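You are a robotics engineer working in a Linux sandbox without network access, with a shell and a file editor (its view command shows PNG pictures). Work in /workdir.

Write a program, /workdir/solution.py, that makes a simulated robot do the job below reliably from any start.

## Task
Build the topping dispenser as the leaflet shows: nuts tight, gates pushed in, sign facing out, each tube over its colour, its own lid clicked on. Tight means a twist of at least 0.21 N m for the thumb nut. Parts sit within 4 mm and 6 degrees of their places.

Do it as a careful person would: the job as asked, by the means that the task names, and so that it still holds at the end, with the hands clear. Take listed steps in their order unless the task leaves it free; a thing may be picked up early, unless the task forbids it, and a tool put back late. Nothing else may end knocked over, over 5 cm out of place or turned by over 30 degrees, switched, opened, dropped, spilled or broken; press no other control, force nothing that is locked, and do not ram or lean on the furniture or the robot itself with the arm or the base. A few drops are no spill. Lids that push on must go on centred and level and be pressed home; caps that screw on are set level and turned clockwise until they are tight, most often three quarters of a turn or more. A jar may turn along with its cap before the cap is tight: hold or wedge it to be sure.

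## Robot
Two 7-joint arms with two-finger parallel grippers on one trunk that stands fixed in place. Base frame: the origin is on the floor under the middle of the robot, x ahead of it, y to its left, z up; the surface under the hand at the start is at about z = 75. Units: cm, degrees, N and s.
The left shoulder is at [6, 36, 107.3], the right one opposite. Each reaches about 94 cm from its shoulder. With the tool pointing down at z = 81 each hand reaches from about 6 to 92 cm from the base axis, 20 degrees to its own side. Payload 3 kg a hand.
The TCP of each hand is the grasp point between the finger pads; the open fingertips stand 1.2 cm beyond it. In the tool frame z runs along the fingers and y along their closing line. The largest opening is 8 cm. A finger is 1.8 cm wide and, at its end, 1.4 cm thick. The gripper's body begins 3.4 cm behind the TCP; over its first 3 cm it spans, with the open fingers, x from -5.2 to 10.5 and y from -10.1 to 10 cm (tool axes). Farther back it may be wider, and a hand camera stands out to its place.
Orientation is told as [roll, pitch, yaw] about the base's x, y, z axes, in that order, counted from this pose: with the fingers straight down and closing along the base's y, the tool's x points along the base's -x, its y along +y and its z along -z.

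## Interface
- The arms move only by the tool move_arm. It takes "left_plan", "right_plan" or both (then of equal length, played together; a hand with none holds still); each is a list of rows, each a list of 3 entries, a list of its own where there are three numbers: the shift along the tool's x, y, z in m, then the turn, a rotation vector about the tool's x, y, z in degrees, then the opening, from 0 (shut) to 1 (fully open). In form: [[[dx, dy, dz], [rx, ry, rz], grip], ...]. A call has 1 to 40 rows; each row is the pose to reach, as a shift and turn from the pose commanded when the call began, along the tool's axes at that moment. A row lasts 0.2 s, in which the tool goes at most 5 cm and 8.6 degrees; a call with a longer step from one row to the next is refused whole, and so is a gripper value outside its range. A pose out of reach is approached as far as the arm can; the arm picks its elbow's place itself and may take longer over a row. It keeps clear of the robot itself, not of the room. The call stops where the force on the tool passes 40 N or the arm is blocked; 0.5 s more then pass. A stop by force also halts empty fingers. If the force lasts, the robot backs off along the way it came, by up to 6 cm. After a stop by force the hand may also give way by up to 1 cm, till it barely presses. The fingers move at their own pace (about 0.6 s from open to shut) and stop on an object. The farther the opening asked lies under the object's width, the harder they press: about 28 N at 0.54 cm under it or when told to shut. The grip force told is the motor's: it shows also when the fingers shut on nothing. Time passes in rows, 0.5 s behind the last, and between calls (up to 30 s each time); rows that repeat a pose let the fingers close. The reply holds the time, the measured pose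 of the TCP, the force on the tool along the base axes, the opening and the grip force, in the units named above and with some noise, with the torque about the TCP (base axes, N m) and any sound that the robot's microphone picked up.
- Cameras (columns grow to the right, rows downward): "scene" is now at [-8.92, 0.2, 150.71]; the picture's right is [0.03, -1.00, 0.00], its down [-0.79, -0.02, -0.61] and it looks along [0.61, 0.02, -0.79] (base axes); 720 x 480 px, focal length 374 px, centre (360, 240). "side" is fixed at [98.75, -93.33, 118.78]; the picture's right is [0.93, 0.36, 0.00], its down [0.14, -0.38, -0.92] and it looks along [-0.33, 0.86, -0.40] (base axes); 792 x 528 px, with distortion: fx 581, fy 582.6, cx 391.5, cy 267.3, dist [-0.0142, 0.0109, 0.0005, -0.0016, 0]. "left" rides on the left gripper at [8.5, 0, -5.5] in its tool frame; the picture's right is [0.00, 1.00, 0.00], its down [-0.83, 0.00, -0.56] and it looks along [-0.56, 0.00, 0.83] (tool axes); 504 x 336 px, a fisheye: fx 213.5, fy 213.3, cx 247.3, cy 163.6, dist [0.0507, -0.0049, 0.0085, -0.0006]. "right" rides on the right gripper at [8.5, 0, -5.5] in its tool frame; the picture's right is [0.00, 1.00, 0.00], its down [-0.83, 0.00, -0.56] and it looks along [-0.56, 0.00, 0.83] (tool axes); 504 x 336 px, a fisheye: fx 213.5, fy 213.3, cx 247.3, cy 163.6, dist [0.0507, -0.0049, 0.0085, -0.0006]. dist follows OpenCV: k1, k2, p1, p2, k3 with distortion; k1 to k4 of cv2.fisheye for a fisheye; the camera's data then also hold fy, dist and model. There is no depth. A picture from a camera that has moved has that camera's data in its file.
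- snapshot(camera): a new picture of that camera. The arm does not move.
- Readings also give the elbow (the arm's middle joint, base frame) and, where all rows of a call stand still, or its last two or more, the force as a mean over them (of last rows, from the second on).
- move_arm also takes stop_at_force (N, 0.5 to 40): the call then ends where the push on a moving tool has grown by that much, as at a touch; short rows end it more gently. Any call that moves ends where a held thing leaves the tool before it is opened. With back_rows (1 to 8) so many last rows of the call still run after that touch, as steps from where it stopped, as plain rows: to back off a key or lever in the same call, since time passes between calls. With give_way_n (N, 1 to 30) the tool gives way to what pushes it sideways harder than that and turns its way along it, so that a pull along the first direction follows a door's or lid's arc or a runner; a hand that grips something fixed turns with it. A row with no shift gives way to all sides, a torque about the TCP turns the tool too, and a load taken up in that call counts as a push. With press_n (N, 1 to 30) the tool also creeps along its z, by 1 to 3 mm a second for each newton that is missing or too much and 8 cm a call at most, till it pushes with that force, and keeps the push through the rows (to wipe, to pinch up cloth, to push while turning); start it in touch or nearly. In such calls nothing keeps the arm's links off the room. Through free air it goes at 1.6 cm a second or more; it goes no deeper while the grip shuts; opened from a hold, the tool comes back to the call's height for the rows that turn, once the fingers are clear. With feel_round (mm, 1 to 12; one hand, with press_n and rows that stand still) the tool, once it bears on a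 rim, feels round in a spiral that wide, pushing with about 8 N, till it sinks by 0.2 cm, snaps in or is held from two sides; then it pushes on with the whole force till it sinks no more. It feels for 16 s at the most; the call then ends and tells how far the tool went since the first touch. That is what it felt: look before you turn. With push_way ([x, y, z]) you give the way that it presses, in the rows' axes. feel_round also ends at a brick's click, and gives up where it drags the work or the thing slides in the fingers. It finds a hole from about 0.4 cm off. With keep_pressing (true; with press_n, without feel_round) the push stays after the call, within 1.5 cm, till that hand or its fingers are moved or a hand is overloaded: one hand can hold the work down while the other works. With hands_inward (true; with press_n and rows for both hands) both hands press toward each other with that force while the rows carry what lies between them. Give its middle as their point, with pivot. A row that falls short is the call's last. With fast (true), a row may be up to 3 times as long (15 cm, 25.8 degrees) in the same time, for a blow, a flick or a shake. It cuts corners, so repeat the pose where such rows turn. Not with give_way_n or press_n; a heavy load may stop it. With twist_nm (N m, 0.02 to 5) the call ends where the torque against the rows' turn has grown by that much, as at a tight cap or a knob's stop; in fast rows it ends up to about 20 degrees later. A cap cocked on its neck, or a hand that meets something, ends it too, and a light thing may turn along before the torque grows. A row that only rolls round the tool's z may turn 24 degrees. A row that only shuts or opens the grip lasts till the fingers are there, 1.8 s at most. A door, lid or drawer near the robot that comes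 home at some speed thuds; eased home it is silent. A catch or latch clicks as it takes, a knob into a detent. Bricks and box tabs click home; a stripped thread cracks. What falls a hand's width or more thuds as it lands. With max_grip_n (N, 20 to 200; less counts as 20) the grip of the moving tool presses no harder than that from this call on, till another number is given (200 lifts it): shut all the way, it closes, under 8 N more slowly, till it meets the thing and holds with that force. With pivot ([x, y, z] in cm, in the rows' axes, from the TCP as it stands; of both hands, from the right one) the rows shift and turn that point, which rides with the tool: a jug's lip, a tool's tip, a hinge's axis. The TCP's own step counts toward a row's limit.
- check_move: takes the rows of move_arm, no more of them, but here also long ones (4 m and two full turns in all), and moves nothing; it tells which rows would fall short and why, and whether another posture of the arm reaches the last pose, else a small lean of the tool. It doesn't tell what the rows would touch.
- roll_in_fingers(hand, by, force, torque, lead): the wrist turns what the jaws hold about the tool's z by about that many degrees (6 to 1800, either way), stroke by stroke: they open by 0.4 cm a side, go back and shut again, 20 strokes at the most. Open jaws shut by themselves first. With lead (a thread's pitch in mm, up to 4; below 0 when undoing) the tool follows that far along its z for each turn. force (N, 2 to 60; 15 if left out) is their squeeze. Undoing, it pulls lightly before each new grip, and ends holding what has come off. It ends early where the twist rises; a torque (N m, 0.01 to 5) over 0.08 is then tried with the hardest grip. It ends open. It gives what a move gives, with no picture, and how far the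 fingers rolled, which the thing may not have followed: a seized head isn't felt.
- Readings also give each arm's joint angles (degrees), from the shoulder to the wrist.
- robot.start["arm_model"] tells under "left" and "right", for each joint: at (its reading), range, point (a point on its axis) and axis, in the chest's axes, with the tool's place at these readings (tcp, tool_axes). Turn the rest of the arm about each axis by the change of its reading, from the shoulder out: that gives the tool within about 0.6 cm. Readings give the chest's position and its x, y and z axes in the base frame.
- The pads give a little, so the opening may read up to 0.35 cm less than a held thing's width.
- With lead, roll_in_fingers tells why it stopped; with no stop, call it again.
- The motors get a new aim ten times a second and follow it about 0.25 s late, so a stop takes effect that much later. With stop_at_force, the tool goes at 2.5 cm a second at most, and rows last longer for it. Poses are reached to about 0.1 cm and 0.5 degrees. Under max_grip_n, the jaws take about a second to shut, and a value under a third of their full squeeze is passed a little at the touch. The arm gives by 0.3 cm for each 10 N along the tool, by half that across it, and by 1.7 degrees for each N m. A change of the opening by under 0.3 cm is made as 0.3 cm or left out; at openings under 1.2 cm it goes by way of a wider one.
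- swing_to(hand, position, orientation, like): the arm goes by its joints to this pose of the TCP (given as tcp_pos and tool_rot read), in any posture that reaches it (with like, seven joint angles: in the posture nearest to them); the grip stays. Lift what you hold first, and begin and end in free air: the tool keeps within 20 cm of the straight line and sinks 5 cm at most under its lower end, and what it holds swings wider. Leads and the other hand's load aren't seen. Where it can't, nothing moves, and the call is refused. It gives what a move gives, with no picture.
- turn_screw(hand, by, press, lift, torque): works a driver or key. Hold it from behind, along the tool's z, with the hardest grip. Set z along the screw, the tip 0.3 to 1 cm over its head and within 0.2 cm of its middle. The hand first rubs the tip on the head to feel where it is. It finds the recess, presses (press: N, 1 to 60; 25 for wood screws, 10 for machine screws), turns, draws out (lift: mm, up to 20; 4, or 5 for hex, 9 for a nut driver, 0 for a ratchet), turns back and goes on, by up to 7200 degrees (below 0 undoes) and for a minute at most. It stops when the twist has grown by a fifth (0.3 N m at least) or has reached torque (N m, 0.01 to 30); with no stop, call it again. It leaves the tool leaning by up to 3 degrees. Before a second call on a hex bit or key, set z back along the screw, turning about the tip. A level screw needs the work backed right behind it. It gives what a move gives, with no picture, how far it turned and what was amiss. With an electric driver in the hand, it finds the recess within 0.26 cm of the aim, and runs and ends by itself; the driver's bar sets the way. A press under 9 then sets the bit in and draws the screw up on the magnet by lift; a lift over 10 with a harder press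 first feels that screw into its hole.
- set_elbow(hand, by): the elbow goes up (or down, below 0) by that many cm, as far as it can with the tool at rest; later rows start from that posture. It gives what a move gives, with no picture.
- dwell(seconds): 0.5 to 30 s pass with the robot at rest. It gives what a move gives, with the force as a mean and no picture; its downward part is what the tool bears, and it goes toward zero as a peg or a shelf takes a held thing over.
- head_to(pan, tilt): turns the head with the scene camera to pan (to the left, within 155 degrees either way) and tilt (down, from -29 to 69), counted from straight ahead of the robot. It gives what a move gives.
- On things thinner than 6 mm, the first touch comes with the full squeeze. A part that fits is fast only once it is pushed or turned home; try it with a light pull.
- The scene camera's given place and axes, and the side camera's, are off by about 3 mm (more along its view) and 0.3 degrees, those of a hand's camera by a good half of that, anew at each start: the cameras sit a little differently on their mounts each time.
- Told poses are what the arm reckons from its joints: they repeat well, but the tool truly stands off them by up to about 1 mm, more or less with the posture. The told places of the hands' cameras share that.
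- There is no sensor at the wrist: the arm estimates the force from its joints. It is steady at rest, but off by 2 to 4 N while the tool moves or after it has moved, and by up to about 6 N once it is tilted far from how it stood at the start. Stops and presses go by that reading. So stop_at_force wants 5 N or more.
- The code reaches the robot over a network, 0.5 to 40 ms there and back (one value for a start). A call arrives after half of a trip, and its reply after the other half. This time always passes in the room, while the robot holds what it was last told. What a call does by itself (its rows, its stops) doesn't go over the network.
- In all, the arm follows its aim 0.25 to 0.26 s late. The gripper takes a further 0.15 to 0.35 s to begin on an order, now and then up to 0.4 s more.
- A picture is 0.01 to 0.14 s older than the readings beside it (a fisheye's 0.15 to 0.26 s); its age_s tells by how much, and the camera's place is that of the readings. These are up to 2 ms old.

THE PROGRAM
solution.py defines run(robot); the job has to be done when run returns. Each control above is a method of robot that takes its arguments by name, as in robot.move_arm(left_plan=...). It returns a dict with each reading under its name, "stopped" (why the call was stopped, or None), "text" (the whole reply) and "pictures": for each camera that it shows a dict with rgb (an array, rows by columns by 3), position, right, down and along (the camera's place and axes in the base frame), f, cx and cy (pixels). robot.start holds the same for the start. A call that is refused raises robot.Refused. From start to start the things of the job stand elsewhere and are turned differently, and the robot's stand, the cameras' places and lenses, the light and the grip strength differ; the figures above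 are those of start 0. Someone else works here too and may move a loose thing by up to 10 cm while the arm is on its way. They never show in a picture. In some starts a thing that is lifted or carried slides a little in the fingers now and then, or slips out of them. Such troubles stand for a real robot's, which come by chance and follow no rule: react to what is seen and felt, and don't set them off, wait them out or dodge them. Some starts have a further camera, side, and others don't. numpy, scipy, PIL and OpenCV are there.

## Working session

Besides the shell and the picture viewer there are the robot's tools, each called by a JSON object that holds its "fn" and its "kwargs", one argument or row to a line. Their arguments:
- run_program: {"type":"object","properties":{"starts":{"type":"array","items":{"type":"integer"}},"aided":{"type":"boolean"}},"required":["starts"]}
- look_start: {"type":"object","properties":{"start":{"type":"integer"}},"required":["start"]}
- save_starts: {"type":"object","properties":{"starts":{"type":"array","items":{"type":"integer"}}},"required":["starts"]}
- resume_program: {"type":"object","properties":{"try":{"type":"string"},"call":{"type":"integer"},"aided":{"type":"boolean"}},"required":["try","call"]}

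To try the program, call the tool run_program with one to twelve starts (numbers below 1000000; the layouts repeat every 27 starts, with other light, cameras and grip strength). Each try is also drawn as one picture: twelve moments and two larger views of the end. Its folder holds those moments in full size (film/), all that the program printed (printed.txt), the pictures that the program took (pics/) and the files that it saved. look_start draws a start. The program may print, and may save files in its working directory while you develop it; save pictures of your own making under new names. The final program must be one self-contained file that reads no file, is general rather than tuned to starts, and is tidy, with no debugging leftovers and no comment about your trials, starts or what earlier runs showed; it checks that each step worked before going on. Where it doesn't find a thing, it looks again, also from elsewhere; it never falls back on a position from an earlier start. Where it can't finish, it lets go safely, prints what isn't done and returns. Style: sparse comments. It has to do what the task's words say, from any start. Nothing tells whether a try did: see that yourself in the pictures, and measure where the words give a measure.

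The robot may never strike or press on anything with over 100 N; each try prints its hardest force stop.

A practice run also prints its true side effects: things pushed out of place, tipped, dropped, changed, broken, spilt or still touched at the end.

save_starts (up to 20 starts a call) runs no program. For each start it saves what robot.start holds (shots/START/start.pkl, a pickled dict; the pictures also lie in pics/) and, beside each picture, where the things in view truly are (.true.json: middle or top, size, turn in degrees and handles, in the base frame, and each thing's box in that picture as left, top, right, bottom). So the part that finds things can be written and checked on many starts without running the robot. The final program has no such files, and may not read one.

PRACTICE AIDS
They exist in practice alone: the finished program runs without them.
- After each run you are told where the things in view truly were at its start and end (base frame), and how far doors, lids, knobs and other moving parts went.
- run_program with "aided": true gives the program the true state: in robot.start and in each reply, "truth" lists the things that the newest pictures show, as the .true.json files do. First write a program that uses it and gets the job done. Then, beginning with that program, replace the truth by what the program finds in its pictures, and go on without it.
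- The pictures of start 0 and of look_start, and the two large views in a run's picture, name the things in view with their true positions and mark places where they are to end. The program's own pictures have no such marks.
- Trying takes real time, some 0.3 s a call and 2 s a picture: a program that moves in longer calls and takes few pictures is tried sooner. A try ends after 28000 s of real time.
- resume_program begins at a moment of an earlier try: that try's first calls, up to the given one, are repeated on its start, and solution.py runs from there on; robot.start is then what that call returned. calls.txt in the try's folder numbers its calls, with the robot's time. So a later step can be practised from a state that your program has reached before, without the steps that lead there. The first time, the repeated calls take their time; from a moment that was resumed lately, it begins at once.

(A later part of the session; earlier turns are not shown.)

```bash
cd /workdir && cat src/50_arm.py
```

```text
# ---------------------------------------------------------------- arms

FINGERS_DOWN = np.diag([-1.0, 1.0, -1.0, 1.0])
UPPER_ARM, FOREARM, FOREARM_KINK = 32.66, 39.28, np.radians(12.1)
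WRIST_OFFSET, FLANGE_TO_TCP = 8.8, 21.0
FOREARM_BALLS = np.array([(0, 0, 5.7), (0, 4, 5.7), (0, 8, 6), (5, 9, 4.8), (10, 8, 4.6), (15, 6.5, 5), (19, 3.5, 6.2),
                          (23, 0, 6.5), (29, 0, 6.5)])  # back from the wrist, toward the side link, radius
ARM_BALLS = 18
JOINT_MARGINS = (8, 8, 8, 2, 8, 8, 6)
RISES = np.array([0, 3, 6, 10, 15, 21, 28])
FULLY_OPEN, FINGERTIP = 8.0, 1.2
GENTLE, FIRM = 20, 200
PICTURE_AGE = 0.4


def pointing_down(position, yaw=0.0, pitch=0.0, roll=0.0):
    return shift(*position) @ turn(z=yaw) @ turn(y=pitch) @ turn(x=roll) @ FINGERS_DOWN


def lean_of(tool):
    return 180 - tilt_of(tool)


def balls(points, radius):
    return np.column_stack([points, np.full(len(points), radius)])


@lru_cache(maxsize=None)
def hand_balls(gap):
    """The hand and the last link as balls (x, y, z, radius) in the tool frame."""
    body = [Box(span(2.2), span(10), (-5, -3.5)), Box(span(2.9), span(10), (-10.5, -5.5)),
            Box((-5.1, -3), span(1.5), (-7.7, -4.1)), Box((7.5, 10.4), span(1.4), (-8, -4.7)),
            Box((3, 8), span(1), (-10, -7.5))]
    parts = [balls(solid.skin(1.0), 0.3) for solid in body]
    for side in SIDES:
        for thickness, z in ((1.4, (-0.9, 1.2)), (1.9, (-1.9, -1.3)), (2.5, (-3.4, -2.2))):
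            parts.append(balls(Box(span(0.9), (side * gap / 2, side * (gap / 2 + thickness)), z).skin(0.5), 0))
    parts += [balls([(0, 0, z) for z in (-13, -17, -21, -25)], 5), balls([(-5, 5 * side, -12.6) for side in SIDES], 2.5)]
    return np.vstack(parts)


def coarse(own):
    """Fewer and larger balls for an arm."""
    return np.vstack([own[:-ARM_BALLS:7] + (0, 0, 0, 0.5), own[-ARM_BALLS:]])


def clearance(first, second):
    return (cdist(first[:, :3], second[:, :3]) - first[:, 3:] - second[:, 3]).min()


def over_table(own):
    return (own[:, 2] - own[:, 3]).min() - TABLE_Z


class Hand:
    """One arm: its readings, what it holds and where it can go."""

    def __init__(self, rig, name):
        self.rig, self.name = rig, name
        self.side = 1 if name == "left" else -1
        self.shoulder = np.array(rig.reply["chest position"]) + (6, 36 * self.side, 0)
        self.opening = FULLY_OPEN
        picture, told = rig.reply["pictures"][name], np.eye(4)
        told[:3] = np.column_stack([picture[key] for key in ("right", "down", "along", "position")])
        self.mount = inverse(self.pose) @ told
        self.grey = self.load = self.hold = self.grip = None
        self.failures, self.alone = [], {self: np.eye(4)}
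        self.model = {key: np.array(value, float) for key, value in rig.robot.start["arm_model"][name].items()}

    def reading(self, key):
        return np.array(self.rig.reply[f"{self.name}_{key}"], float)

    @property
    def pose(self):
        roll, pitch, yaw = self.reading("tool_rot")
        return pointing_down(self.reading("tcp_pos"), yaw, pitch, roll)

    @property
    def gap(self):
        return float(self.reading("finger_gap"))

    @property
    def rest(self):
        outward = self.side * self.rig.bench.table.pose[1, 3] + TABLE_HALF[1] - 16
        return pointing_down((46, self.side * np.clip(outward, 37, 50), 112))

    def posture(self, pose):
        """The joint angles with the elbow up, the slack to their limits, and the elbow, wrist and forearm axis."""
        along = pose[:3, 2]
        flange = pose[:3, 3] - FLANGE_TO_TCP * along
        crank = unit((flange - self.shoulder) * (1, 1, 0))
        for _ in range(3):
            offset = flange - WRIST_OFFSET * crank - self.shoulder
            reach, out = np.linalg.norm(offset), unit(offset * (1, 1, 0))
            corner = np.arccos(np.clip((FOREARM ** 2 + reach ** 2 - UPPER_ARM ** 2) / (2 * FOREARM * reach), -1, 1))
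            dip = corner - np.arcsin(offset[2] / reach)
            bend = np.arctan2(-along[2], along @ out) - dip - FOREARM_KINK
            slope = dip + FOREARM_KINK + min(bend - 0.2, 0)
            forearm = np.cos(slope) * out - np.sin(slope) * UP
            crank = unit(forearm - along * (forearm @ along))
        wrist = self.shoulder + offset
        elbow = wrist + FOREARM * (np.sin(dip) * UP - np.cos(dip) * out)
        left = np.array([-out[1], out[0], 0])
        lift = np.degrees(np.arctan2((elbow - self.shoulder) @ out, elbow[2] - self.shoulder[2])) - 14.6
        twist = np.degrees(np.arctan2(along @ left, -along @ (np.sin(slope) * out + np.cos(slope) * UP)))
        roll = np.degrees(np.arctan2(-crank @ pose[:3, 1], -crank @ pose[:3, 0]))
        joints = [-self.side * np.degrees(np.arctan2(out[1], out[0])), lift, 0, 90 + np.degrees(slope) - lift,
                  -self.side * twist, np.degrees(np.arccos(forearm @ along)), wrapped(self.side * roll + 45) - 45]
        slack = min(71.7 - reach, reach - 23.5, (np.degrees(bend) - 10) / 3, (80 - abs(twist)) / 5,
                    (140 - joints[5]) / 3, (154 - abs(joints[6] + 45)) / 4)
        return joints, slack, (elbow, wrist, forearm)

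    def slack(self, pose):
        return self.posture(pose)[1]

    def chain(self, joints):
        """The tool's pose, and a point and the axis of each joint."""
        frame, points, axes = shift(*self.rig.reply["chest position"]), [], []
        for point, axis, angle in zip(self.model["point"], self.model["axis"], joints - self.model["at"]):
            points.append(apply(frame, point))
            axes.append(frame[:3, :3] @ axis)
            frame = frame @ shift(*point) @ turn(*axis * angle) @ shift(*-point)
        tool = shift(*self.model["tcp"])
        tool[:3, :3] = self.model["tool_axes"].T
        return frame @ tool, np.array(points), np.array(axes)

    def follow(self, path):
        """The arm's places along a path as the robot's least joint motion leads it, or None near a limit.

        At a joint's limit the robot would throw its elbow aside.
        """
        joints, arms = self.reading("joint angles"), []
        if max(apart(self.pose, path[0])) > 10:
            joints = np.array(self.posture(path[0])[0])
        low, high = self.model["range"].T
        margins = np.minimum(JOINT_MARGINS, np.minimum(joints - low, high - joints) - 1.5).clip(-0.5)
        for pose in path:
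            for _ in range(2 if arms else 6):
                tool, points, axes = self.chain(joints)
                jacobian = np.vstack([np.radians(np.cross(axes, tool[:3, 3] - points)).T, axes.T])
                joints = joints + jacobian.T @ np.linalg.solve(jacobian @ jacobian.T + 1e-4 * np.eye(6),
                                                               difference(tool, pose))
            if (np.minimum(joints - low, high - joints) < margins).any():
                return None
            arms.append((points[3], points[4], axes[4] * np.sign(axes[4] @ (points[4] - points[3]))))
        return arms

    def balls(self, pose, gap, arm=None):
        elbow, wrist, forearm = arm or self.posture(pose)[2]
        aside = self.side * unit(np.cross(pose[:3, 2], forearm))
        link = np.column_stack([wrist + FOREARM_BALLS[:, :2] @ [-forearm, aside], FOREARM_BALLS[:, 2]])
        hand = hand_balls(round(gap, 1)).copy()
        hand[:, :3] = apply(pose, hand[:, :3])
        return np.vstack([hand, link, balls(elbow + np.outer((-5, 0, 5), unit(np.cross(wrist - elbow, forearm))), 7.3)])


class Rig:
    """The robot: its plain moves, its pictures and its ways round the things on the bench."""

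    def __init__(self, robot):
        self.robot, self.reply = robot, dict(robot.start)
        self.hands = [Hand(self, "left"), Hand(self, "right")]
        self.bench, self.lost, self.heard = None, [], ""

    def other(self, hand):
        return self.hands[hand is self.hands[0]]

    def call(self, control, **arguments):
        try:
            reply = getattr(self.robot, control)(**arguments)
        except self.robot.Refused as refusal:
            raise Trouble(f"{control} was refused: {refusal}") from None
        self.reply.update(reply)
        self.heard += "".join(line for line in reply["text"].splitlines() if line.startswith("heard"))
        for hand in self.hands:
            if hand.load:
                self.bench.relocate(hand.load, hand.pose @ hand.hold)
        return reply

    def plans(self, paths):
        length, plans = max(map(len, paths.values())), {}
        for hand, path in paths.items():
            back = inverse(hand.pose)
            steps = [back @ path[min(k, len(path) - 1)] for k in range(length)]
            plans[f"{hand.name}_plan"] = [[(step[:3, 3] / 100).tolist(), rotvec(step).tolist(),
                                           float(np.clip(hand.opening / FULLY_OPEN, 0, 1))] for step in steps]
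        return plans

    def safe(self, hand, path, room):
        """Whether a path keeps the joints off their limits and the arm off the tall things."""
        arms = hand.follow(path)
        if not arms or not self.bench:
            return bool(arms)
        rooms = [self.rooms(hand.balls(pose, 0, arm)[-ARM_BALLS:], self.bench.tall).min() for pose, arm in zip(path, arms)]
        return min(rooms) > min(room, rooms[0] - 0.2)

    def play(self, paths, **options):
        """Runs the hands along their paths. Tells whether a touch that was asked for has ended the move."""
        for hand, path in paths.items():
            if not self.safe(hand, [hand.pose] + path, 0.2):
                self.raise_elbow(hand, 0.5)
                if not self.safe(hand, [hand.pose] + path, -0.4):
                    hand.failures.append(path[-1])
                    raise Trouble("a move wouldn't be safe for the arm")
        for first in range(0, max(map(len, paths.values())), 40):
            part = {hand: path[first:first + 40] or [hand.pose] for hand, path in paths.items()}
            reply = self.call("move_arm", **self.plans(part), **options)
            stopped = reply["stopped"]
            for hand in paths:
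                if hand.load and (hand.gap < 0.35 * hand.grip.width or "left the tool" in (stopped or "")):
                    self.lost.append(hand.load)
                    hand.load = None
                    raise Trouble(f"the {self.lost[-1].kind.name} has slipped")
            if "out of reach" in reply["text"]:
                raise Trouble("a pose was out of reach")
            if stopped and not options:
                raise Trouble(f"a move was stopped: {stopped}")
            if stopped:
                return True
        return False

    def move(self, hand, goal, step=2.5, **options):
        return self.play({hand: between(hand.pose, goal, step, 7)}, **options)

    def settle_at(self, hand, goal, points=((0, 0, 0),), way=UP):
        """Moves to a pose, and again till some points in the tool frame are on their lines along the way."""
        for tolerance in (0.05, 0.05, 0.06, 0.07, 0.08, 0.1):
            self.move(hand, goal)
            error = np.linalg.norm(np.cross(apply(hand.pose, points) - apply(goal, points), way), axis=1).max()
            if error < tolerance:
                break
        if tolerance > 0.07: log("   settle", tolerance, error)  #DEV

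    def set_jaws(self, hand, opening, squeeze=FIRM):
        hand.opening = min(opening, FULLY_OPEN)
        self.play({hand: [hand.pose] * 3}, max_grip_n=squeeze)

    def carry(self, team, path, **options):
        return self.play({hand: [pose @ offset for pose in path] for hand, offset in team.items()}, **options)

    def look(self, hand):
        time.sleep(PICTURE_AGE)
        picture = self.call("snapshot", camera=hand.name)["pictures"][hand.name]
        view = View(picture, hand.pose, hand.mount, hand.gap, hand.grey)
        view.carried = [(hand.load.kind.shape, hand.load.pose)] if hand.load else []
        return view

    def rooms(self, own, things):
        """The distances of some balls, up to 3 cm, from each thing. Those of the fingers count threefold."""
        rooms = np.full(len(things), 3.0)
        for k, thing in enumerate(things):
            offsets = own[:, :3] - thing.centre
            near = own[np.einsum("ij,ij->i", offsets, offsets) < (thing.kind.shape.radius + own[:, 3] + 3) ** 2]
            if len(near):
                rooms[k] = ((thing.distance(near[:, :3]) - near[:, 3]) * np.where(near[:, 3], 1, 3)).min(initial=3)
        return rooms

    def arms_apart(self, poses):
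        return clearance(*[coarse(hand.balls(poses.get(hand, hand.pose), hand.opening)) for hand in self.hands])

    def route(self, team, start, goal, load=None, hold=np.eye(4)):
        """A frame's way up, across and down that keeps clear of everything, or None.

        The team tells where each tool is in that frame, and the hold where the load is.
        """
        carried = [load, *self.bench.riders(load)] if load else []
        things = [self.bench.wall, *self.bench.others(*carried)]
        cargo = np.vstack([np.zeros((0, 3))] + [apply(hold @ inverse(load.pose), thing.surface(300)) for thing in carried])

        def room(pose, arms):
            tools = {hand: pose @ offset for hand, offset in team.items()}
            own = [hand.balls(tools[hand], max(hand.gap, hand.opening), arm) for hand, arm in zip(team, arms)]
            return min(*self.rooms(np.vstack(own + [balls(apply(pose, cargo), 0.01)]), things), self.arms_apart(tools))

        def slack(pose):
            return min(hand.slack(pose @ offset) for hand, offset in team.items())

        def rise(pose, height):
            way = between(pose, raised(pose, max(height - pose[2, 3], 0)), 2.6 * pace, 7)
            return list(itertools.takewhile(lambda each: slack(each) > least_slack + 0.1, [pose] + way))

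        lowest = TABLE_Z + (2 + max(pose[2, 3] - apply(pose, cargo)[:, 2].min() for pose in (start, goal)) if load else 12)
        least_slack, pace = min(0, slack(start) - 0.2, slack(goal) - 0.2), 1 / len(team)
        home = np.mean([hand.shoulder[:2] for hand in team], axis=0) * 0.6 + (56, 0)
        for detour, height, long_way in itertools.product((0, 0.4, 1), lowest + RISES, (0, 1)):
            up, down = rise(start, height), rise(goal, height)[::-1]
            across = between(up[-1], down[0], (2.8 if detour else 3.8) * pace, 7.5 * pace, long_way)
            if detour:
                bulge = ((*home, height) - across[len(across) // 2][:3, 3]) * (detour, detour, 1)
                across += [across[-1]] * int(np.linalg.norm(bulge) * 2 - len(across))
                across = [shift(*bulge * np.sin(np.pi * k / len(across))) @ pose for k, pose in enumerate(across, 1)]
            up, down = up[1:], down[1:]
            path = [start] + up + across + down
            if all(slack(pose) > least_slack for pose in path):
                arms = [hand.follow([pose @ offset for pose in path]) for hand, offset in team.items()]
                if all(arms):
                    states = list(zip(path, zip(*arms)))
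                    first, top, over, last = [room(*states[k]) for k in (0, len(up), -len(down) - 1, -1)]
                    needs = ([min(0.2, first - 0.3)] * len(up) + [np.clip(min(top, over) - 0.3, 0.2, 1.2)] * len(across)
                             + [np.clip(last - 0.3, 0, 0.2)] * len(down))
                    if all(room(*state) > need for state, need in zip(states[1:], needs)):
                        return path[1:]
        return None

    def stops(self, hand, start, goal, load=None, hold=np.eye(4)):
        """The poses at which a hand halts on its way to a goal, to bring its elbow up again, or None."""
        for stops in ([goal], [raised(goal, 11), goal], [raised(start, 11), raised(goal, 11), goal], [hand.rest, goal]):
            if all(hand.slack(stop) > 0 for stop in stops[:-1]) and all(
                    self.route(hand.alone, *leg, load, hold) for leg in zip([start] + stops, stops)):
                return stops
        return None

    def raise_elbow(self, hand, tolerance=3):
        upright = hand.posture(hand.pose)[2]
        if (np.linalg.norm(hand.chain(hand.reading("joint angles"))[1][3] - upright[0]) > tolerance
                and self.rooms(hand.balls(hand.pose, 0)[-ARM_BALLS:], [self.bench.wall, *self.bench.things]).min() > 0.5):
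            self.call("set_elbow", hand=hand.name, by=15)
            log("   elbow", hand.chain(hand.reading("joint angles"))[1][3] - upright[0], hand.reading("joint angles"))  #DEV

    def travel(self, hand, goal, opening=None):
        self.raise_elbow(hand)
        for stop in self.stops(hand, hand.pose, goal, hand.load, hand.hold) or [goal]:
            path = self.route(hand.alone, hand.pose, stop, hand.load, hand.hold)
            if path is None:
                raise Trouble(f"the {hand.name} hand has no free way")
            self.play({hand: path + [stop]})
            self.raise_elbow(hand)
        if opening not in (None, hand.opening):
            self.set_jaws(hand, opening)

    def park(self, hand):
        if max(apart(hand.pose, hand.rest)) > 3:
            self.travel(hand, hand.rest)
        if np.abs(hand.reading("joint angles") - hand.posture(hand.rest)[0]).max() > 15:
            self.straighten(hand, hand.rest[:3, 3])

    def straighten(self, hand, position):
        """Points the tool straight down in free air, with the elbow up."""
        self.call("swing_to", hand=hand.name, position=position.tolist(), orientation=[0, 0, 0],
                  like=[float(angle) for angle in hand.posture(pointing_down(position))[0]])

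    def make_ready(self, hand):
        """Gets the other arm out of the way, and straightens this one if its elbow has wandered."""
        self.park(self.other(hand))
        if abs(hand.reading("joint angles")[2]) > 25:
            self.park(hand)
```

```bash
cd /workdir && cat src/60_plan.py
```

```text
# ---------------------------------------------------------------- planning

PITCHES = [0] + [side * angle for angle in (10, 15, 20, 30, 38, 45, 52, 60, 75, 90, 105, 120, 135, 150) for side in SIDES]
FURNITURE = (LEAFLET, EASEL_FOOT, RACK, HOLDER, SIGN)
IN_CLIPS = shift(0, CLIP_Y, BASE_TOP)
SIGN_SPAN, SIGN_LEAN, SIGN_SPLAY = 14.15, 23, 6
BRACES = ((PITCH, ROW_Y, 13.9, 0), (14.3, -4.6, BASE_TOP, 0.3), (POST_X, ROW_Y, 12.4, 1.5))  # x, y, z and a cost
BRACE_GAP = 1.5
POST_GRIP_Z, POST_WIDTH, FRICTION_RADIUS = 8.9, 1.8, 13.6


@dataclass
class Seat:
    """Where a part belongs on its parent, how deep it goes in along which of its axes, and how much of that is stiff."""
    parent: Thing
    offset: np.ndarray
    depth: float
    stiff: float = 0.0
    axis: tuple = (0, 0, -1)
    gripping: bool = False
    hands: list = None

    def pose(self, short=0.0):
        return self.parent.pose @ self.offset @ shift(*-short * np.array(self.axis))

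    @property
    def way(self):
        return self.pose()[:3, :3] @ self.axis


@dataclass
class Grasp:
    """A way to bring a part to a goal: take is the tool in the part's frame, hold the part in the tool's."""
    cost: float
    hand: Hand
    grip: Grip
    take: np.ndarray
    hold: np.ndarray
    goal: np.ndarray


class Site:
    """A pose in which a part is taken or put, with the best tool pose there for each way of holding it."""

    def __init__(self, rig, thing, pose, most_lean=50, ignored=(), foreseen=()):
        self.rig, self.part, self.most_lean = rig, Thing(thing.kind, pose), most_lean
        self.things = [rig.bench.wall, *rig.bench.others(thing, *rig.bench.riders(thing), *ignored), *foreseen]
        self.hands, self.run_up, self.exact = rig.hands, [np.zeros(3)], False
        self.stance = lru_cache(maxsize=None)(self.stance)

    def strain(self, hand, tool):
        if lean_of(tool) > self.most_lean + 3 or hand not in self.hands:
            return np.inf
        joints, slack = hand.posture(tool)[:2]
        if slack < 0.4 or (slack := min(slack, hand.slack(raised(tool, 12)))) < 0.4:
            return np.inf
        failures = [angle for distance, angle in (apart(pose, tool) for pose in hand.failures) if distance < 3]
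        if len(failures) > 2:
            return np.inf
        return ((lean_of(tool) / 20) ** 2 + 1.5 / (slack + 0.5) + abs(joints[6]) / 400
                + max(-hand.side * tool[1, 3], 0) / 20 + sum(1 + 5 * ramp(angle, 90, 0) for angle in failures))

    def crowding(self, hand, tool, gap):
        own = hand.balls(tool, gap)
        if over_table(own) < 0.1 or self.rig.rooms(own, [self.part])[0] < 0.1:
            return np.inf
        own = np.vstack([own + (*offset, 0) for offset in self.run_up])
        rooms = self.rig.rooms(own, self.things)
        other = self.rig.other(hand)
        if rooms.min() < 0.35 or self.rig.arms_apart({hand: raised(tool, 20), other: other.rest}) < 2:
            return np.inf
        above = np.vstack([coarse(own) + (0, 0, height, 0) for height in range(0, 26, 3)])
        approach = self.rig.rooms(above, self.rig.bench.every(LEAFLET)).min()
        return np.inf if approach < 0.2 else (np.maximum(2 - rooms, 0) ** 2).sum() + (3 - approach) ** 2 / 2

    def stance(self, hand, grip, yaw, pitch):
        hold = pointing_down(grip.centre, yaw, pitch)
        tools = [self.part.pose @ symmetry @ hold for symmetry in self.part.kind.symmetries]
        best = np.inf, None
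        if not grip.pitches[0] <= pitch <= grip.pitches[1] or (grip.rough and self.exact):
            return best
        for strain, k in sorted((self.strain(hand, tool), k) for k, tool in enumerate(tools)):
            if strain >= best[0]:
                break
            cost = strain + self.crowding(hand, tools[k], grip.width + grip.play)
            if cost < best[0]:
                best = cost, tools[k]
        return best

    def open_to(self, hand):
        return any(self.stance(hand, grip, yaw, pitch)[1] is not None
                   for pitch in PITCHES for grip in self.part.kind.grips for yaw in grip.yaws)

    def open(self):
        return any(map(self.open_to, self.hands))


def post_of(stand, side):
    return apply(stand, (side * POST_X, ROW_Y, POST_GRIP_Z))


def swivelled(pose, pivot, angle):
    return shift(*pivot) @ turn(z=angle) @ shift(*-pivot) @ pose


def towed(stand, side, goal):
    """The stand's poses as one post is drawn straight to where it is in the goal."""
    way, poses = post_of(goal, side) - post_of(stand, side), [stand]
    count = int(np.linalg.norm(way)) + 1
    for _ in range(count):
        post = post_of(poses[-1], side)
        lever = (post - poses[-1][:3, 3]) * (1, 1, 0)
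        spin = np.cross(lever, way / count)[2] / (FRICTION_RADIUS ** 2 + lever @ lever)
        poses.append(shift(*way / count) @ swivelled(poses[-1], post, np.degrees(spin)))
    return poses


def swung(stand, side, goal):
    """The stand's poses as one post is led round the other till the stand is turned like the goal."""
    angle = wrapped(yaw_of(goal) - yaw_of(stand))
    return [swivelled(stand, post_of(stand, -side), part) for part in np.linspace(0, angle, int(abs(angle) / 2) + 2)]


class Planner:
    """Chooses grasps, stopovers and the stand's place. It moves nothing."""

    def __init__(self, rig):
        self.rig, self.bench = rig, rig.bench
        self.dispenser = Thing(BUILT, self.bench.the(STAND).pose)

    def site(self, thing, pose=None, most_lean=50, **company):
        return Site(self.rig, thing, thing.pose if pose is None else pose, most_lean, **company)

    def shut_in(self, thing, stand):
        """Whether no hand will get at a thing when its turn comes, with the stand in this pose."""
        grown = Thing(HALF_BUILT if thing.kind in (NUT, VALVE, GATE) else BUILT, stand)
        return not self.site(thing, None, 20 if thing.kind is HOLDER else 50, ignored=self.bench.loose, foreseen=[grown]).open()

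    def target(self, thing, seat):
        site = self.site(thing, seat.pose(), 20)
        site.exact = True
        if seat.gripping:
            seat.hands = site.hands = seat.hands or self.pushers(thing, seat)
            site.run_up = np.outer(spread(-seat.depth - 1, 0, 2.1), seat.way)
        return site

    def pushers(self, thing, seat):
        """The hands that can push a part into its seat while the other one holds the stand."""
        grip, hands = thing.kind.grips[0], []
        for hand in self.rig.hands:
            tool = max((seat.pose() @ pointing_down(grip.centre, yaw) for yaw in grip.yaws), key=hand.slack)
            if any(True for _ in self.braces(self.rig.other(hand), seat, inverse(tool) @ seat.pose(), 1.3)):
                hands.append(hand)
        return hands or self.rig.hands

    def grasp(self, source, target):
        best = None
        for pitch, grip, hand in itertools.product(PITCHES, source.part.kind.grips, self.rig.hands):
            if abs(abs(pitch) - tilt_of(target.part.pose)) > target.most_lean + 3:
                continue
            for yaw in grip.yaws:
                bound = (best.cost if best else 1000) - grip.cost
                if ((abs(pitch) - tilt_of(target.part.pose)) / 20) ** 2 < bound:
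                    first, take = source.stance(hand, grip, yaw, pitch)
                    second, put = target.stance(hand, grip, yaw, pitch) if first < bound else (np.inf, None)
                    if first + second < bound:
                        best = Grasp(first + second + grip.cost, hand, grip, inverse(source.part.pose) @ take,
                                     inverse(put) @ target.part.pose, target.part.pose)
        return best

    def resting_places(self, thing, rest, near, reserved=(), teams=(), yaw_step=30):
        """Free poses on the table that a hand of each team reaches."""
        kind = thing.kind
        things = [self.bench.wall, *self.bench.others(thing), *reserved]
        for point in self.bench.free_spots(thing, near, reserved):
            if all(any(hand.slack(pointing_down(point + 4 * UP)) > 0.5 for hand in team) for team in teams):
                for yaw in range(0, max(kind.period, 1) if tilt_of(rest) < 1 else 360, yaw_step):
                    pose = shift(*point) @ turn(z=yaw) @ rest
                    skin = apply(pose, thinned(kind.shape.skin, 150))
                    if on_table(self.bench.table, skin, 4) and self.rig.rooms(balls(skin, 0.01), things).min() > 1.5:
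                        yield pose

    def righting(self, thing, site):
        """A move that leaves a tipped part less tipped where it lies."""
        kind, pose = thing.kind, site.part.pose
        for tilt in sorted({0, *kind.rights_itself, *(round(tilt_of(way)) for way in kind.tipped)}):
            if tilt < tilt_of(pose) - 20:
                goal = pose @ turn(*tilt_axis(pose) * (tilt - tilt_of(pose)))
                if grasp := self.grasp(site, self.site(thing, raised(kind.resting(goal), TABLE_Z))):
                    return grasp
        return None

    def stopover(self, thing, target=None, reserved=()):
        """A move to a place on the table from which the target is in reach, or where the part can be righted."""
        source, kind = self.site(thing), thing.kind
        teams = [[hand for hand in site.hands if site.open_to(hand)] for site in (source, target) if site]
        near = [thing.centre, target.part.centre if target else (55, thing.centre[1], TABLE_Z)]
        if tilt_of(thing.pose) > 20:
            near += [(55, thing.centre[1] / 2, TABLE_Z)]
        foreseen = [] if target else [self.dispenser]
        leaning = [turn(*angle * tilt_axis(thing.pose)) for angle in kind.rights_itself]
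        ways = [way for way in (*leaning, *kind.tipped) if tilt_of(way) < tilt_of(thing.pose) + 5]
        for rest in [np.eye(4), *map(kind.resting, ways)]:
            options = []
            for pose in itertools.islice(self.resting_places(thing, rest, near, reserved, teams), 400):
                site = self.site(thing, pose, foreseen=foreseen)
                first = second = self.grasp(source, site)
                if first and tilt_of(rest) > 40:
                    second = self.righting(thing, site)
                elif first and target and tilt_of(thing.pose) < 20:
                    second = self.grasp(site, target)
                if second:
                    options.append((first.cost + second.cost + 0.1 * len(options), first))
                if len(options) == 6:
                    break
            if options:
                return min(options, key=lambda option: option[0])[1]
        return None

    def parking(self, hand):
        """A free place on the table for a hand's load as it is held."""
        thing = hand.load
        rests = [np.eye(4), *map(thing.kind.resting, thing.kind.tipped)]
        for rest in sorted(rests, key=lambda rest: lean_of(rest @ inverse(hand.hold))):
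            for pose in itertools.islice(self.resting_places(thing, rest, [thing.centre], teams=[[hand]]), 400):
                for symmetry in thing.kind.symmetries:
                    site, tool = self.site(thing, pose @ symmetry), pose @ symmetry @ inverse(hand.hold)
                    if site.strain(hand, tool) < np.inf and site.crowding(hand, raised(tool, 0.3), hand.gap + 1) < 5:
                        return pose @ symmetry
        raise Trouble(f"there is no place to put the {thing.kind.name} down")

    def crowders(self, thing):
        """The fewest loose neighbours that have to go before a thing can be taken."""
        near = sorted((other for other in self.bench.loose if other is not thing),
                      key=lambda other: np.linalg.norm(other.centre - thing.centre) - other.kind.shape.radius)
        groups = (group for count in range(4) for group in itertools.combinations(near[:5], count))
        return next((group for group in groups if self.site(thing, ignored=group).open()), ())

    def braces(self, hand, seat, hold, least_room):
        """Poses in which a hand's fingertips bear on the dispenser, clear of the other hand as it fills a seat."""
        rig, stand = self.rig, self.bench.the(STAND).pose
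        start, end = [seat.pose(short) @ inverse(hold) for short in (seat.depth + 1.5, -0.5)]
        push = [raised(start, 6), start, *between(start, end, 3.6, 5), raised(end, 4)]
        pusher = np.vstack([coarse(rig.other(hand).balls(tool, 5)) for tool in push])
        middle, options = apply(inverse(stand), end[:3, 3])[0], []
        for (x, y, z, cost), side, yaw, pitch in itertools.product(BRACES, SIDES, range(0, 360, 30), range(-60, 61, 15)):
            tool = stand @ pointing_down((side * x, y, z), yaw, pitch) @ shift(0.9 * np.sign(pitch), 0, -FINGERTIP)
            if min(hand.slack(tool), hand.slack(raised(tool, 8))) > 1 and abs(side * x - middle) > 3:
                own = np.vstack([coarse(hand.balls(raised(tool, height), BRACE_GAP)) for height in (0, 3)])
                if (room := min(clearance(own, pusher), 4)) > least_room:
                    lever = 3 * (abs(side * x - middle) > 16)
                    options.append((cost + lever + 6 / room + (pitch / 45) ** 2 + 1 / hand.slack(tool), tool))
        for _, tool in sorted(options, key=lambda option: option[0]):
            own = hand.balls(raised(tool, 0.4), BRACE_GAP)
            if min(over_table(own), *rig.rooms(own, [self.bench.wall, *self.bench.things])) > 0.9:
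                yield tool

    def sign_team(self, stand, wider=0.0):
        """The tools in the sign's frame as the backs of two open fingers press on its ends, clear of the bridge."""
        ends = {hand: hand.side * np.sign(stand[1, 0]) for hand in self.rig.hands}
        return {hand: pointing_down((end * (SIGN_SPAN + wider), -1.25, 2.75), 90 - end * SIGN_SPLAY, -SIGN_LEAN)
                for hand, end in ends.items()}

    def stand_slack(self, stand):
        """The least reach that the arms have to spare in the steps, with the stand in this pose."""
        slack = min(hand.slack(raised(stand @ IN_CLIPS @ offset, height))
                    for hand, offset in self.sign_team(stand).items() for height in (0, 8))
        for x, z in itertools.product((-POST_X, 0, POST_X), (4, 30)):
            if slack > 0:
                tool = pointing_down(apply(stand, (x, 0, z)))
                slack = min(slack, max(hand.slack(tool) for hand in self.rig.hands) - 2)
        return slack

    def roomy(self, stand, room):
        tools = {hand: stand @ IN_CLIPS @ offset for hand, offset in self.sign_team(stand).items()}
        own = np.vstack([hand.balls(tool, FULLY_OPEN) for hand, tool in tools.items()])
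        things = [self.bench.wall, *self.bench.every(LEAFLET, RACK)]
        turning = np.vstack([circle(*post_of(stand, side) + 7 * UP, 10.8, 2)[:, :3] for side in SIDES])
        return (self.rig.rooms(np.vstack([own, balls(turning, 0.1)]), things).min() > room
                and self.rig.arms_apart(tools) > 1 + room)

    def post_grip(self, poses, side):
        """A hand and its path that lead a post through the stand's poses, closing along the way."""
        posts = np.array([post_of(pose, side) for pose in poses])
        headings = [np.degrees(np.arctan2(y, x)) for x, y, _ in np.gradient(posts, axis=0)]
        things = [self.bench.wall, *self.bench.every(*FURNITURE, TUBE)]
        for pitch, hand, yaw in itertools.product((0, -15, 15, -30, 30), self.rig.hands, (-90, 90)):
            path = [pointing_down(post, heading + yaw, pitch) for post, heading in zip(posts, headings)]
            checked = path[::3] + [path[-1], raised(path[0], 8), raised(path[-1], 8)]
            if (all(hand.slack(tool) > 0.8 for tool in checked)
                    and all(self.rig.rooms(hand.balls(tool, 4), things).min() > 0.8 for tool in checked)):
                return hand, path
        return None, None

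    def in_the_way(self, poses, margin=1.5):
        things = self.bench.others(self.bench.the(STAND))
        skins = [thing.surface(int(12 * thing.kind.shape.radius)) for thing in things]
        points, base = np.vstack(skins), STAND.shape.solids[0]
        room = np.min([base.distance(apply(inverse(pose), points) * (1, 1, 0)) for pose in poses[::-3]], axis=0)
        owners = np.repeat(np.arange(len(things)), list(map(len, skins)))
        before = base.distance(apply(inverse(poses[0]), points) * (1, 1, 0))
        return [things[k] for k in np.unique(owners[room < np.minimum(margin, before - 0.2)])]

    def stand_move(self):
        """The post to draw first, the goal, the poses on the way and the parts to clear, for the easiest move."""
        stand = self.bench.the(STAND).pose

        def length(goal):
            return sum(np.linalg.norm(post_of(goal, side) - post_of(stand, side)) for side in SIDES)

        goals = [shift(x, y, stand[2, 3]) @ turn(z=side * 90 + yaw) for x in np.arange(48, 77, 1.5)
                 for y in range(-24, 25, 2) for side in SIDES for yaw in range(-30, 31, 10)]
        least, best = np.inf, None
        for goal in sorted(goals, key=length):
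            if length(goal) >= least:
                break
            if self.stand_slack(goal) < 2 or not self.roomy(goal, 1.5):
                continue
            for side in SIDES:
                first = towed(stand, side, goal)
                second = swung(first[-1], -side, goal)
                blocking = self.in_the_way(first + second)
                cost = length(goal) + sum(np.inf if thing.kind in FURNITURE else 5 + 2 * thing.kind.shape.radius
                                          for thing in blocking)
                if cost < least and self.post_grip(first, side)[0] and self.post_grip(second, -side)[0]:
                    least, best = cost, (side, goal, first + second, blocking)
        if best is None:
            raise Trouble("there is no place for the stand")
        return best

    def sign_in_reach(self, sign, pose, margin=1.2):
        """Whether both hands can take the sign in this pose and bring it over the clips."""
        stand = self.bench.the(STAND).pose
        team, things = self.sign_team(stand), [self.bench.wall, *self.bench.others(*self.bench.every(SIGN, HOLDER))]
        tools = {hand: pose @ offset for hand, offset in self.sign_team(stand, 1).items()}
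        return (all(hand.slack(raised(tool, height)) > margin for hand, tool in tools.items() for height in (0, 6))
                and all(self.rig.rooms(hand.balls(tool, FULLY_OPEN), things).min() > margin for hand, tool in tools.items())
                and self.rig.arms_apart(tools) > 1.5 + margin
                and self.rig.route(team, raised(pose, 2), raised(stand @ IN_CLIPS, 3), sign) is not None)

    def holder_move(self, holder, sign):
        """A move of the holder that brings the sign within reach of both hands."""
        source = self.site(holder, most_lean=20)
        for pose in self.resting_places(holder, np.eye(4), [holder.centre], yaw_step=15):
            if self.sign_in_reach(sign, pose @ IN_HOLDER) and (grasp := self.grasp(source, self.site(holder, pose))):
                return grasp
        return None
```

```bash
cd /workdir && cat src/70_handle.py
```

```text
# ---------------------------------------------------------------- handling parts

SURVEY = [(x, pitch, ys) for x, pitch in ((70, 0), (60, 15), (41, 20)) for ys in ((38, -12), (12, -38))]
NUT_TORQUE, NUT_LEAD = 0.3, 1.25
IN_HAND = (0.1, 0.03, 0, 0, 0, 0)
SUNK = (0, 0.03, 0.3, 0, 4, 0)
SLID = (0.3, 0.03, 0.3, 1, 4, 0.5)
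IN_PLACE = (0.12, 0.12, 0, 0, 0, 1)
FIXED = (0.001, 0.001, 0, 0, 0, 0)
IN_SLOT = (0.2, 0.2, 0, 0, 0, 1)
ASKEW = (0.3, 0.3, 0.2, 3, 3, 3)


class Worker:
    """Looks at parts, takes them, puts them down and fits them."""

    def __init__(self, robot):
        self.rig = Rig(robot)
        self.bench = self.planner = None

    def tour(self, height=107):
        """Takes pictures of the whole table with both hands, from above everything."""
        rig, views = self.rig, {hand: [] for hand in self.rig.hands}
        for hand in rig.hands:
            hand.opening = FULLY_OPEN
        rig.play({hand: between(hand.pose, raised(hand.pose, 108 - hand.pose[2, 3]), 3, 7) for hand in rig.hands})
        for x, pitch, ys in SURVEY:
            goals = {hand: pointing_down((x, y, height), 0, pitch) for hand, y in zip(rig.hands, ys)}
            rig.play({hand: between(hand.pose, goal, 3.5, 7) + [goal] for hand, goal in goals.items()})
            for hand in rig.hands:
                views[hand].append(rig.look(hand))
        return views

    def refit(self, thing, views, sigma=ON_TABLE, least=POSSIBLE):
        """Refines a thing's pose, but not its height, and tells whether it was seen where it is expected."""
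        seen = examine(thing.kind, thing.pose, views, self.bench.others(thing), sigma, reach=15, starts=100)
        log("  refit", thing.kind.name, P(seen.pose), difference(thing.pose, seen.pose), seen.score)  #DEV
        if seen.score < least:
            return False
        self.bench.relocate(thing, seen.pose)
        thing.score = seen.score
        return True

    def look_round(self, hand, point):
        """Views of a point from some sides."""
        views = []
        self.rig.make_ready(hand)
        for yaw in (0, -70, 70):
            out = unit((point - hand.shoulder) * (1, 1, 0))
            heading = np.degrees(np.arctan2(out[1], out[0])) + yaw
            for back, pitch, height in itertools.product((0, 6, -8, 12, -16, 20), (0, 20), (20, 33)):
                pose = pointing_down((*(point - back * out)[:2], TABLE_Z + height), heading, pitch)
                own = hand.balls(pose, FULLY_OPEN)
                if (hand.slack(pose) > 1 and self.rig.rooms(own, [self.bench.wall, *self.bench.things]).min() > 2
                        and self.rig.route(hand.alone, hand.pose, pose)):
                    self.rig.travel(hand, pose, FULLY_OPEN)
                    views.append(self.rig.look(hand))
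                    break
        return views

    def nearer_hand(self, point):
        return self.rig.hands[int(point[1] < 0)]

    def find_again(self, thing):
        """Searches for a thing from round its last place, then from all over the table, and looks closely at it."""
        bench, views = self.bench, []
        known = bench.others(thing, *bench.riders(thing))

        def search_near(centre, reach):
            views.extend(self.look_round(self.nearer_hand(centre), centre))
            reach += thing.kind.shape.radius
            return bench.search([thing.kind], views, known, (centre[:2] - reach, centre[:2] + reach))

        found = search_near(thing.centre, 25)
        if not found or found[0].score < SURE:
            for hand in self.rig.hands:
                self.rig.park(hand)
            views += sum(self.tour().values(), [])
            found = bench.search([thing.kind], views, known)
        if found and np.linalg.norm(found[0].centre - thing.centre) > 12:
            found = search_near(found[0].centre, 5)
        log("  found again", thing.kind.name, [(P(each.pose), round(each.score, 2)) for each in found])  #DEV
        if not found:
            raise Trouble(f"the {thing.kind.name} can't be found")
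        bench.relocate(thing, found[0].pose)

    def measure_stand(self, *hands):
        stand = self.bench.the(STAND)
        views = [view for hand in hands for view in self.look_round(hand, stand.centre)]
        if not self.refit(stand, views, least=SEEN):
            self.find_again(stand)
        for bridge in self.bench.every(BRIDGE):
            if bridge.parent:
                self.refit(bridge, views, IN_PLACE)

    def confirm(self, thing, hand):
        """Looks at a thing from where the hand is. Tells whether it is still about where it was."""
        before, view = thing.pose, self.rig.look(hand)
        for other in self.bench.loose:
            if other is not thing and np.linalg.norm(other.centre - thing.centre) < 13:
                self.refit(other, [view], least=SURE)
        if not self.refit(thing, [view], least=SEEN):
            self.find_again(thing)
            return False
        distance, angle = apart(before, thing.pose)
        return distance < 0.8 and (angle < 6 or not thing.kind.period)

    def take(self, thing, plan):
        """Takes a thing by the grasp that plan() gives, following it if it has been moved."""
        rig = self.rig
        for _ in range(8):
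            grasp = plan()
            if grasp is None:
                raise Trouble(f"there is no way to take the {thing.kind.name}")
            hand, tool = grasp.hand, thing.pose @ grasp.take
            log(" take", thing.kind.name, P(thing.pose), hand.name, grasp.grip, "lean %.0f" % lean_of(tool), grasp.cost)  #DEV
            tips = over_table(hand.balls(tool, grasp.grip.width)) + TABLE_Z
            hover = thing.surface()[:, 2].max() + 2.2 - tips
            rig.make_ready(hand)
            above, end = raised(tool, max(hover + 5, TABLE_Z + 12 - tips)), grasp.goal @ inverse(grasp.hold)
            if not (rig.stops(hand, hand.pose, above) and rig.stops(hand, above, raised(end, 6), thing, grasp.hold)):
                log("  no way", bool(rig.stops(hand, hand.pose, above)))  #DEV
                hand.failures.append(tool)
                continue
            rig.travel(hand, above, FULLY_OPEN)
            if self.confirm(thing, hand):
                rig.move(hand, raised(thing.pose @ grasp.take, hover), 1.5)
                if self.confirm(thing, hand):
                    break
        else:
            raise Trouble(f"the {thing.kind.name} can't be made out")
        tool = thing.pose @ grasp.take
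        rig.set_jaws(hand, grasp.grip.width + grasp.grip.play)
        rig.move(hand, raised(tool, hover - 1.5))
        if rig.move(hand, tool, 0.35, stop_at_force=6) and apart(hand.pose, tool)[0] > 0.25:
            hand.failures.append(tool)
            raise Trouble(f"the fingers met something over the {thing.kind.name}")
        rig.settle_at(hand, tool)
        rig.set_jaws(hand, 0, GENTLE if thing.kind in SMALL else FIRM)
        log("  gripped", hand.gap, hand.reading("grasp_force"), hand.reading("contact_force"), difference(tool, hand.pose))  #DEV
        if not -min(0.5, 0.8 * grasp.grip.width) < hand.gap - grasp.grip.width < 0.3:
            rig.set_jaws(hand, max(hand.gap + 0.6, grasp.grip.width + grasp.grip.play))
            raise Trouble(f"the {thing.kind.name} wasn't gripped well")
        miss = difference(np.eye(4), inverse(hand.pose) @ tool) * (1, 0, 1, 0, 1, 0)
        hand.load, hand.hold, hand.grip = thing, nudged(np.eye(4), miss) @ grasp.hold, grasp.grip
        rig.move(hand, raised(tool, 2), 0.6)
        return grasp

    def check_hold(self, hand, view):
        """Measures how the load lies in the fingers."""
        options = []
        for sigma, reach, doubt in ((IN_HAND, 6, 0), (SUNK, 24, 0.1), (SLID, 24, 0.17)):
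            hold, score = fit(hand.load.kind.shape, hand.hold, [view.in_tool_frame()], sigma, (), reach,
                              inverse(hand.hold)[:3, 3], 12 * reach)
            options.append((score - (doubt or min(apart(hand.hold, hold)[0] ** 2 * 4, 0.12)), hold))
        hold = max(options, key=lambda option: option[0])[1]
        log("  hold", difference(hand.hold, options[0][1])[:2], options[0][0], *([] if hold is options[0][1] else [x for s, h in options[1:] for x in ("SLID", difference(hand.hold, h), s)]), "gap", hand.gap)  #DEV
        hand.hold, hand.load.pose = hold, hand.pose @ hold

    def release(self, hand):
        hand.load = None
        self.rig.set_jaws(hand, hand.gap + 0.2 + min(hand.grip.play, 1))
        self.rig.move(hand, raised(hand.pose, 4), 0.8)

    def put_down(self, hand, goal):
        rig, thing = self.rig, hand.load
        rig.travel(hand, raised(goal @ inverse(hand.hold), 3))
        self.check_hold(hand, rig.look(hand))
        tool = goal @ inverse(hand.hold)
        if not rig.move(hand, raised(tool, 0.4), 0.4, stop_at_force=6):
            rig.move(hand, raised(tool, -0.1), 0.15, stop_at_force=6)
        if hand.pose[2, 3] > tool[2, 3] + 0.8:
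            raise Trouble(f"something is in the way under the {thing.kind.name}")
        self.release(hand)
        if tilt_of(goal) < 40:
            goal = shift(*goal[:2, 3], TABLE_Z) @ turn(z=yaw_of(goal))
        self.bench.relocate(thing, goal)

    def relay(self, thing, plan):
        grasp = self.take(thing, plan)
        self.put_down(grasp.hand, grasp.goal)

    def clear_away(self, thing, reserved):
        self.make_room(thing, reserved)
        self.relay(thing, lambda: self.planner.stopover(thing, reserved=reserved))

    def make_room(self, thing, reserved=()):
        reserved = [*reserved, Thing(ELBOW_ROOM, shift(*thing.centre))]
        for other in self.planner.crowders(thing):
            self.relay(other, lambda: self.planner.stopover(other, reserved=reserved))

    def aim(self, hand, seat):
        """Brings the load to the mouth of its seat, looking at both on the way."""
        rig, parent, views = self.rig, seat.parent, []
        for go, height in ((rig.travel, 6), (rig.move, 1.5)):
            go(hand, raised(seat.pose(seat.depth + 1.5) @ inverse(hand.hold), height))
            views.append(rig.look(hand))
            self.check_hold(hand, views[-1])
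            if (views[-1].sees(parent.surface(100), self.bench.blockers(parent)).mean() > 0.25
                    and not self.refit(parent, views, FIXED if parent.kind is STAND else IN_PLACE, FAINT)):
                raise Trouble(f"the {parent.kind.name} isn't where it was")
        rig.move(hand, seat.pose(seat.depth + 0.8) @ inverse(hand.hold), 0.5, max_grip_n=FIRM)
        rig.settle_at(hand, seat.pose(seat.depth + 0.4) @ inverse(hand.hold),
                      apply(hand.hold, hand.load.kind.leads), seat.way)

    def shortfall(self, hand, seat):
        return (seat.pose() - hand.load.pose)[:3, 3] @ seat.way

    def slide_in(self, hand, seat):
        """Lowers the load into its seat, feeling round where it catches and pushing where it is tight, and lets go."""
        rig, home, mouth = self.rig, seat.stiff + 0.2, seat.depth - 0.22
        for _ in range(3):
            self.aim(hand, seat)
            rig.move(hand, seat.pose(-0.3) @ inverse(hand.hold), 0.15, stop_at_force=7)
            log("  short", self.shortfall(hand, seat))  #DEV
            if self.shortfall(hand, seat) > max(home, mouth):
                before = hand.pose  #DEV
                rig.play({hand: [hand.pose] * 3}, press_n=12, feel_round=3,
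                         push_way=(seat.way @ hand.pose[:3, :3]).tolist())
                log("  felt", self.shortfall(hand, seat), difference(np.eye(4), inverse(before) @ hand.pose))  #DEV
            if home < self.shortfall(hand, seat) < mouth:
                rig.move(hand, seat.pose(-1) @ inverse(hand.hold), 0.15, stop_at_force=22)
                log("  pushed", self.shortfall(hand, seat))  #DEV
            short = self.shortfall(hand, seat)
            if short < home:
                return self.release(hand)
            rig.move(hand, shift(*seat.way * (short - seat.depth - 1.5)) @ hand.pose, 0.4)
        raise Trouble(f"the {hand.load.kind.name} doesn't go home")

    @contextlib.contextmanager
    def held_down(self, hand, seat):
        """Has the other hand hold the stand down, as it would tip under a push from the front."""
        rig, helper = self.rig, self.rig.other(hand)
        rig.travel(hand, raised(seat.pose(seat.depth + 1.5) @ inverse(hand.hold), 6))
        rig.set_jaws(helper, BRACE_GAP)
        tool = next((tool for tool in self.planner.braces(helper, seat, hand.hold, 0.7)
                     if rig.route(helper.alone, helper.pose, raised(tool, 2))), None)
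        if tool is None:
            hand.failures.append(seat.pose() @ inverse(hand.hold))
            raise Trouble("the other hand can't hold the stand")
        log("  brace", helper.name, P(inverse(self.bench.the(STAND).pose) @ tool), tool[:3, 2])  #DEV
        rig.travel(helper, raised(tool, 2))
        rig.settle_at(helper, raised(tool, 0.4))
        rig.play({helper: [raised(tool, 0.4)] * 8}, press_n=25, keep_pressing=True, push_way=(-tool[2, :3]).tolist())
        log("  braced", difference(tool, helper.pose), helper.reading("contact_force"))  #DEV
        try:
            yield
        finally:
            rig.move(helper, raised(tool, 2.5), 0.4)

    def shove(self, hand, seat):
        """Pushes the load home in short steps that each correct its line, and eases off again."""
        commanded = hand.pose
        for short in spread(-0.5, self.shortfall(hand, seat), 0.5)[-2::-1]:
            goal = seat.pose(short) @ inverse(hand.hold)
            commanded = commanded @ inverse(hand.pose) @ goal
            if self.rig.move(hand, goal, 0.13, stop_at_force=25):
                commanded = hand.pose
                break
            log("  shove", short, difference(np.eye(4), inverse(seat.pose(short)) @ hand.load.pose)[:4], hand.reading("contact_force"), self.rig.other(hand).reading("contact_force"))  #DEV
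            if hand.reading("contact_force") @ seat.way < -30:
                break
        eased = seat.pose(max(self.shortfall(hand, seat) + 0.2, -0.2)) @ inverse(hand.hold)
        self.rig.move(hand, hand.pose @ inverse(commanded) @ eased, 0.3)

    def push_in(self, hand, seat):
        """Pushes the load into a slot that grips it and lets go. Takes hold again while it is seen to stick out."""
        rig, thing = self.rig, hand.load
        with self.held_down(hand, seat):
            self.aim(hand, seat)
            for _ in range(3):
                self.shove(hand, seat)
                if self.shortfall(hand, seat) > seat.depth - 1.5:
                    rig.move(hand, seat.pose(seat.depth + 1.5) @ inverse(hand.hold), 0.2)
                    raise Trouble(f"the {thing.kind.name} has missed its slot")
                self.release(hand)
                short = self.sticking_out(thing, seat, [rig.look(hand)])
                if short < 0.3:
                    return
                tool = seat.pose(short) @ inverse(hand.hold)
                rig.play({hand: between(hand.pose, raised(tool, 4), 1, 5) + between(raised(tool, 4), tool, 0.5, 5)})
                rig.set_jaws(hand, 0)
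                hand.load, thing.pose = thing, hand.pose @ hand.hold
            self.release(hand)

    def sticking_out(self, thing, seat, views):
        self.refit(seat.parent, views, IN_PLACE, SURE)
        seen = max((examine(thing.kind, seat.pose(short), views, self.bench.others(thing), IN_SLOT, reach=9, starts=30)
                    for short in np.linspace(0, seat.depth, 11)), key=lambda each: each.score)
        log("  sticks out", difference(np.eye(4), inverse(seat.pose()) @ seen.pose), seen.score)  #DEV
        return (seat.pose() - seen.pose)[:3, 3] @ seat.way if seen.score > SEEN else 0

    def come_over(self, point, opening):
        """Brings the handier hand over a point, pointing down, with its last joint in the middle of its range."""
        tool = pointing_down(point)
        hand = max(self.rig.hands, key=lambda each: 10 * min(each.slack(tool), 4) + each.side * point[1]
                   - apart(each.pose, tool)[0] / 3)
        tool = tool @ turn(z=hand.side * (hand.posture(tool)[0][6] + 45))
        self.rig.make_ready(hand)
        self.rig.travel(hand, raised(tool, 3), opening)
        return hand, tool

    def roll(self, hand, angle):
        """Rolls a nut for a while. Gives how far, and whether it is tight."""
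        rig = self.rig
        reply = rig.call("roll_in_fingers", hand=hand.name, by=angle, force=20, lead=np.sign(angle) * NUT_LEAD,
                         torque=NUT_TORQUE if angle > 0 else 3 * NUT_TORQUE)
        hand.opening = hand.gap
        rig.move(hand, hand.pose @ turn(z=hand.side * np.clip(hand.reading("joint angles")[6] + 45, -90, 90)))
        rig.call("set_elbow", hand=hand.name, by=15)
        return float(reply["fingers rolled"]), "torque asked for" in (reply["stopped"] or "")

    def tighten(self, nut):
        rig = self.rig
        hand, tool = self.come_over(apply(nut.pose, (0, 0, 2.65)), 4.6)
        rig.settle_at(hand, tool)
        tight = any(self.roll(hand, 1800)[1] for _ in range(5))
        rig.move(hand, raised(hand.pose, 9), 1.5)
        rig.straighten(hand, tool[:3, 3] + 9 * UP)
        self.measure_stand(hand)
        if not tight:
            raise Trouble("the thumb nut doesn't get tight")
        log("  nut top", self.touch(apply(nut.pose, (np.sign(apply(inverse(nut.parent.pose), nut.centre)[0]) * 0, 0, 1.77)), 6))  #DEV

    def touch(self, point, force):
        """Presses down at a point with the shut fingers. Gives how far over it they stop."""
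        rig = self.rig
        hand, tool = self.come_over(point + FINGERTIP * UP, 0)
        rig.settle_at(hand, raised(tool, 1.5))
        rig.move(hand, raised(tool, -2.3), 0.1, stop_at_force=force)
        height = hand.pose[2, 3] - tool[2, 3]
        rig.move(hand, raised(tool, 3), 0.5)
        return height

    def click(self, lid):
        for force in (28, 37):
            height = self.touch(apply(lid.pose, (0, 0, 1.4)), force)
            log("  pressed", height, self.rig.heard)  #DEV
            if "snap" in self.rig.heard:
                break
        if height > (0.35 if "snap" in self.rig.heard else 0.15):
            raise Trouble(f"the {lid.kind.name} doesn't click on")

    def install(self, things, seat):
        """Fits the handiest of some like parts and returns it."""
        planner = self.planner

        def direct(thing):
            return planner.grasp(planner.site(thing), planner.target(thing, seat))

        grasps = {thing: direct(thing) for thing in things}
        thing = min(things, key=lambda each: grasps[each].cost if grasps[each] else np.inf)
        if not grasps[thing]:
            self.make_room(thing)
            for _ in range(4):
                if not direct(thing):
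                    self.relay(thing, lambda: planner.stopover(thing, planner.target(thing, seat)))
        hand = self.take(thing, lambda: direct(thing)).hand
        (self.push_in if seat.gripping else self.slide_in)(hand, seat)
        thing.pose = seat.pose()
        if not self.in_place(thing, hand, seat.stiff):
            self.rig.lost.append(thing)
            raise Trouble(f"the {thing.kind.name} isn't in its place")
        thing.parent = seat.parent
        return thing

    def in_place(self, thing, hand, proud=0.0):
        """Whether a part is seen where it belongs, from where the hand is or else from round it."""
        for look in (lambda: [self.rig.look(hand)], lambda: self.look_round(hand, thing.centre)):
            seen = examine(thing.kind, raised(thing.pose, proud / 2), look(), self.bench.others(thing), ASKEW,
                           reach=15, starts=100)
            distance, angle = apart(raised(thing.pose, proud / 2), seen.pose)
            log("  seated", difference(thing.pose, seen.pose), seen.score)  #DEV
            if seen.score > POSSIBLE and distance < 0.5 + proud / 2 and angle < 8:
                return True
        return False

    def recover(self):
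        """Puts down what the hands still hold after a trouble, and looks for what has got lost or moved."""
        rig = self.rig
        for hand in rig.hands:
            if hand.load:
                self.put_down(hand, self.planner.parking(hand))
            elif hand.opening < FULLY_OPEN:
                rig.set_jaws(hand, hand.gap + (hand.opening == 0))
                rig.move(hand, raised(hand.pose, 4), 1)
        for thing in rig.lost:
            self.bench.relocate(thing, raised(thing.pose, TABLE_Z - thing.surface()[:, 2].min()))
        self.measure_stand(self.nearer_hand(self.bench.the(STAND).centre))
        while rig.lost:
            self.find_again(rig.lost[-1])
            rig.lost.pop()
```

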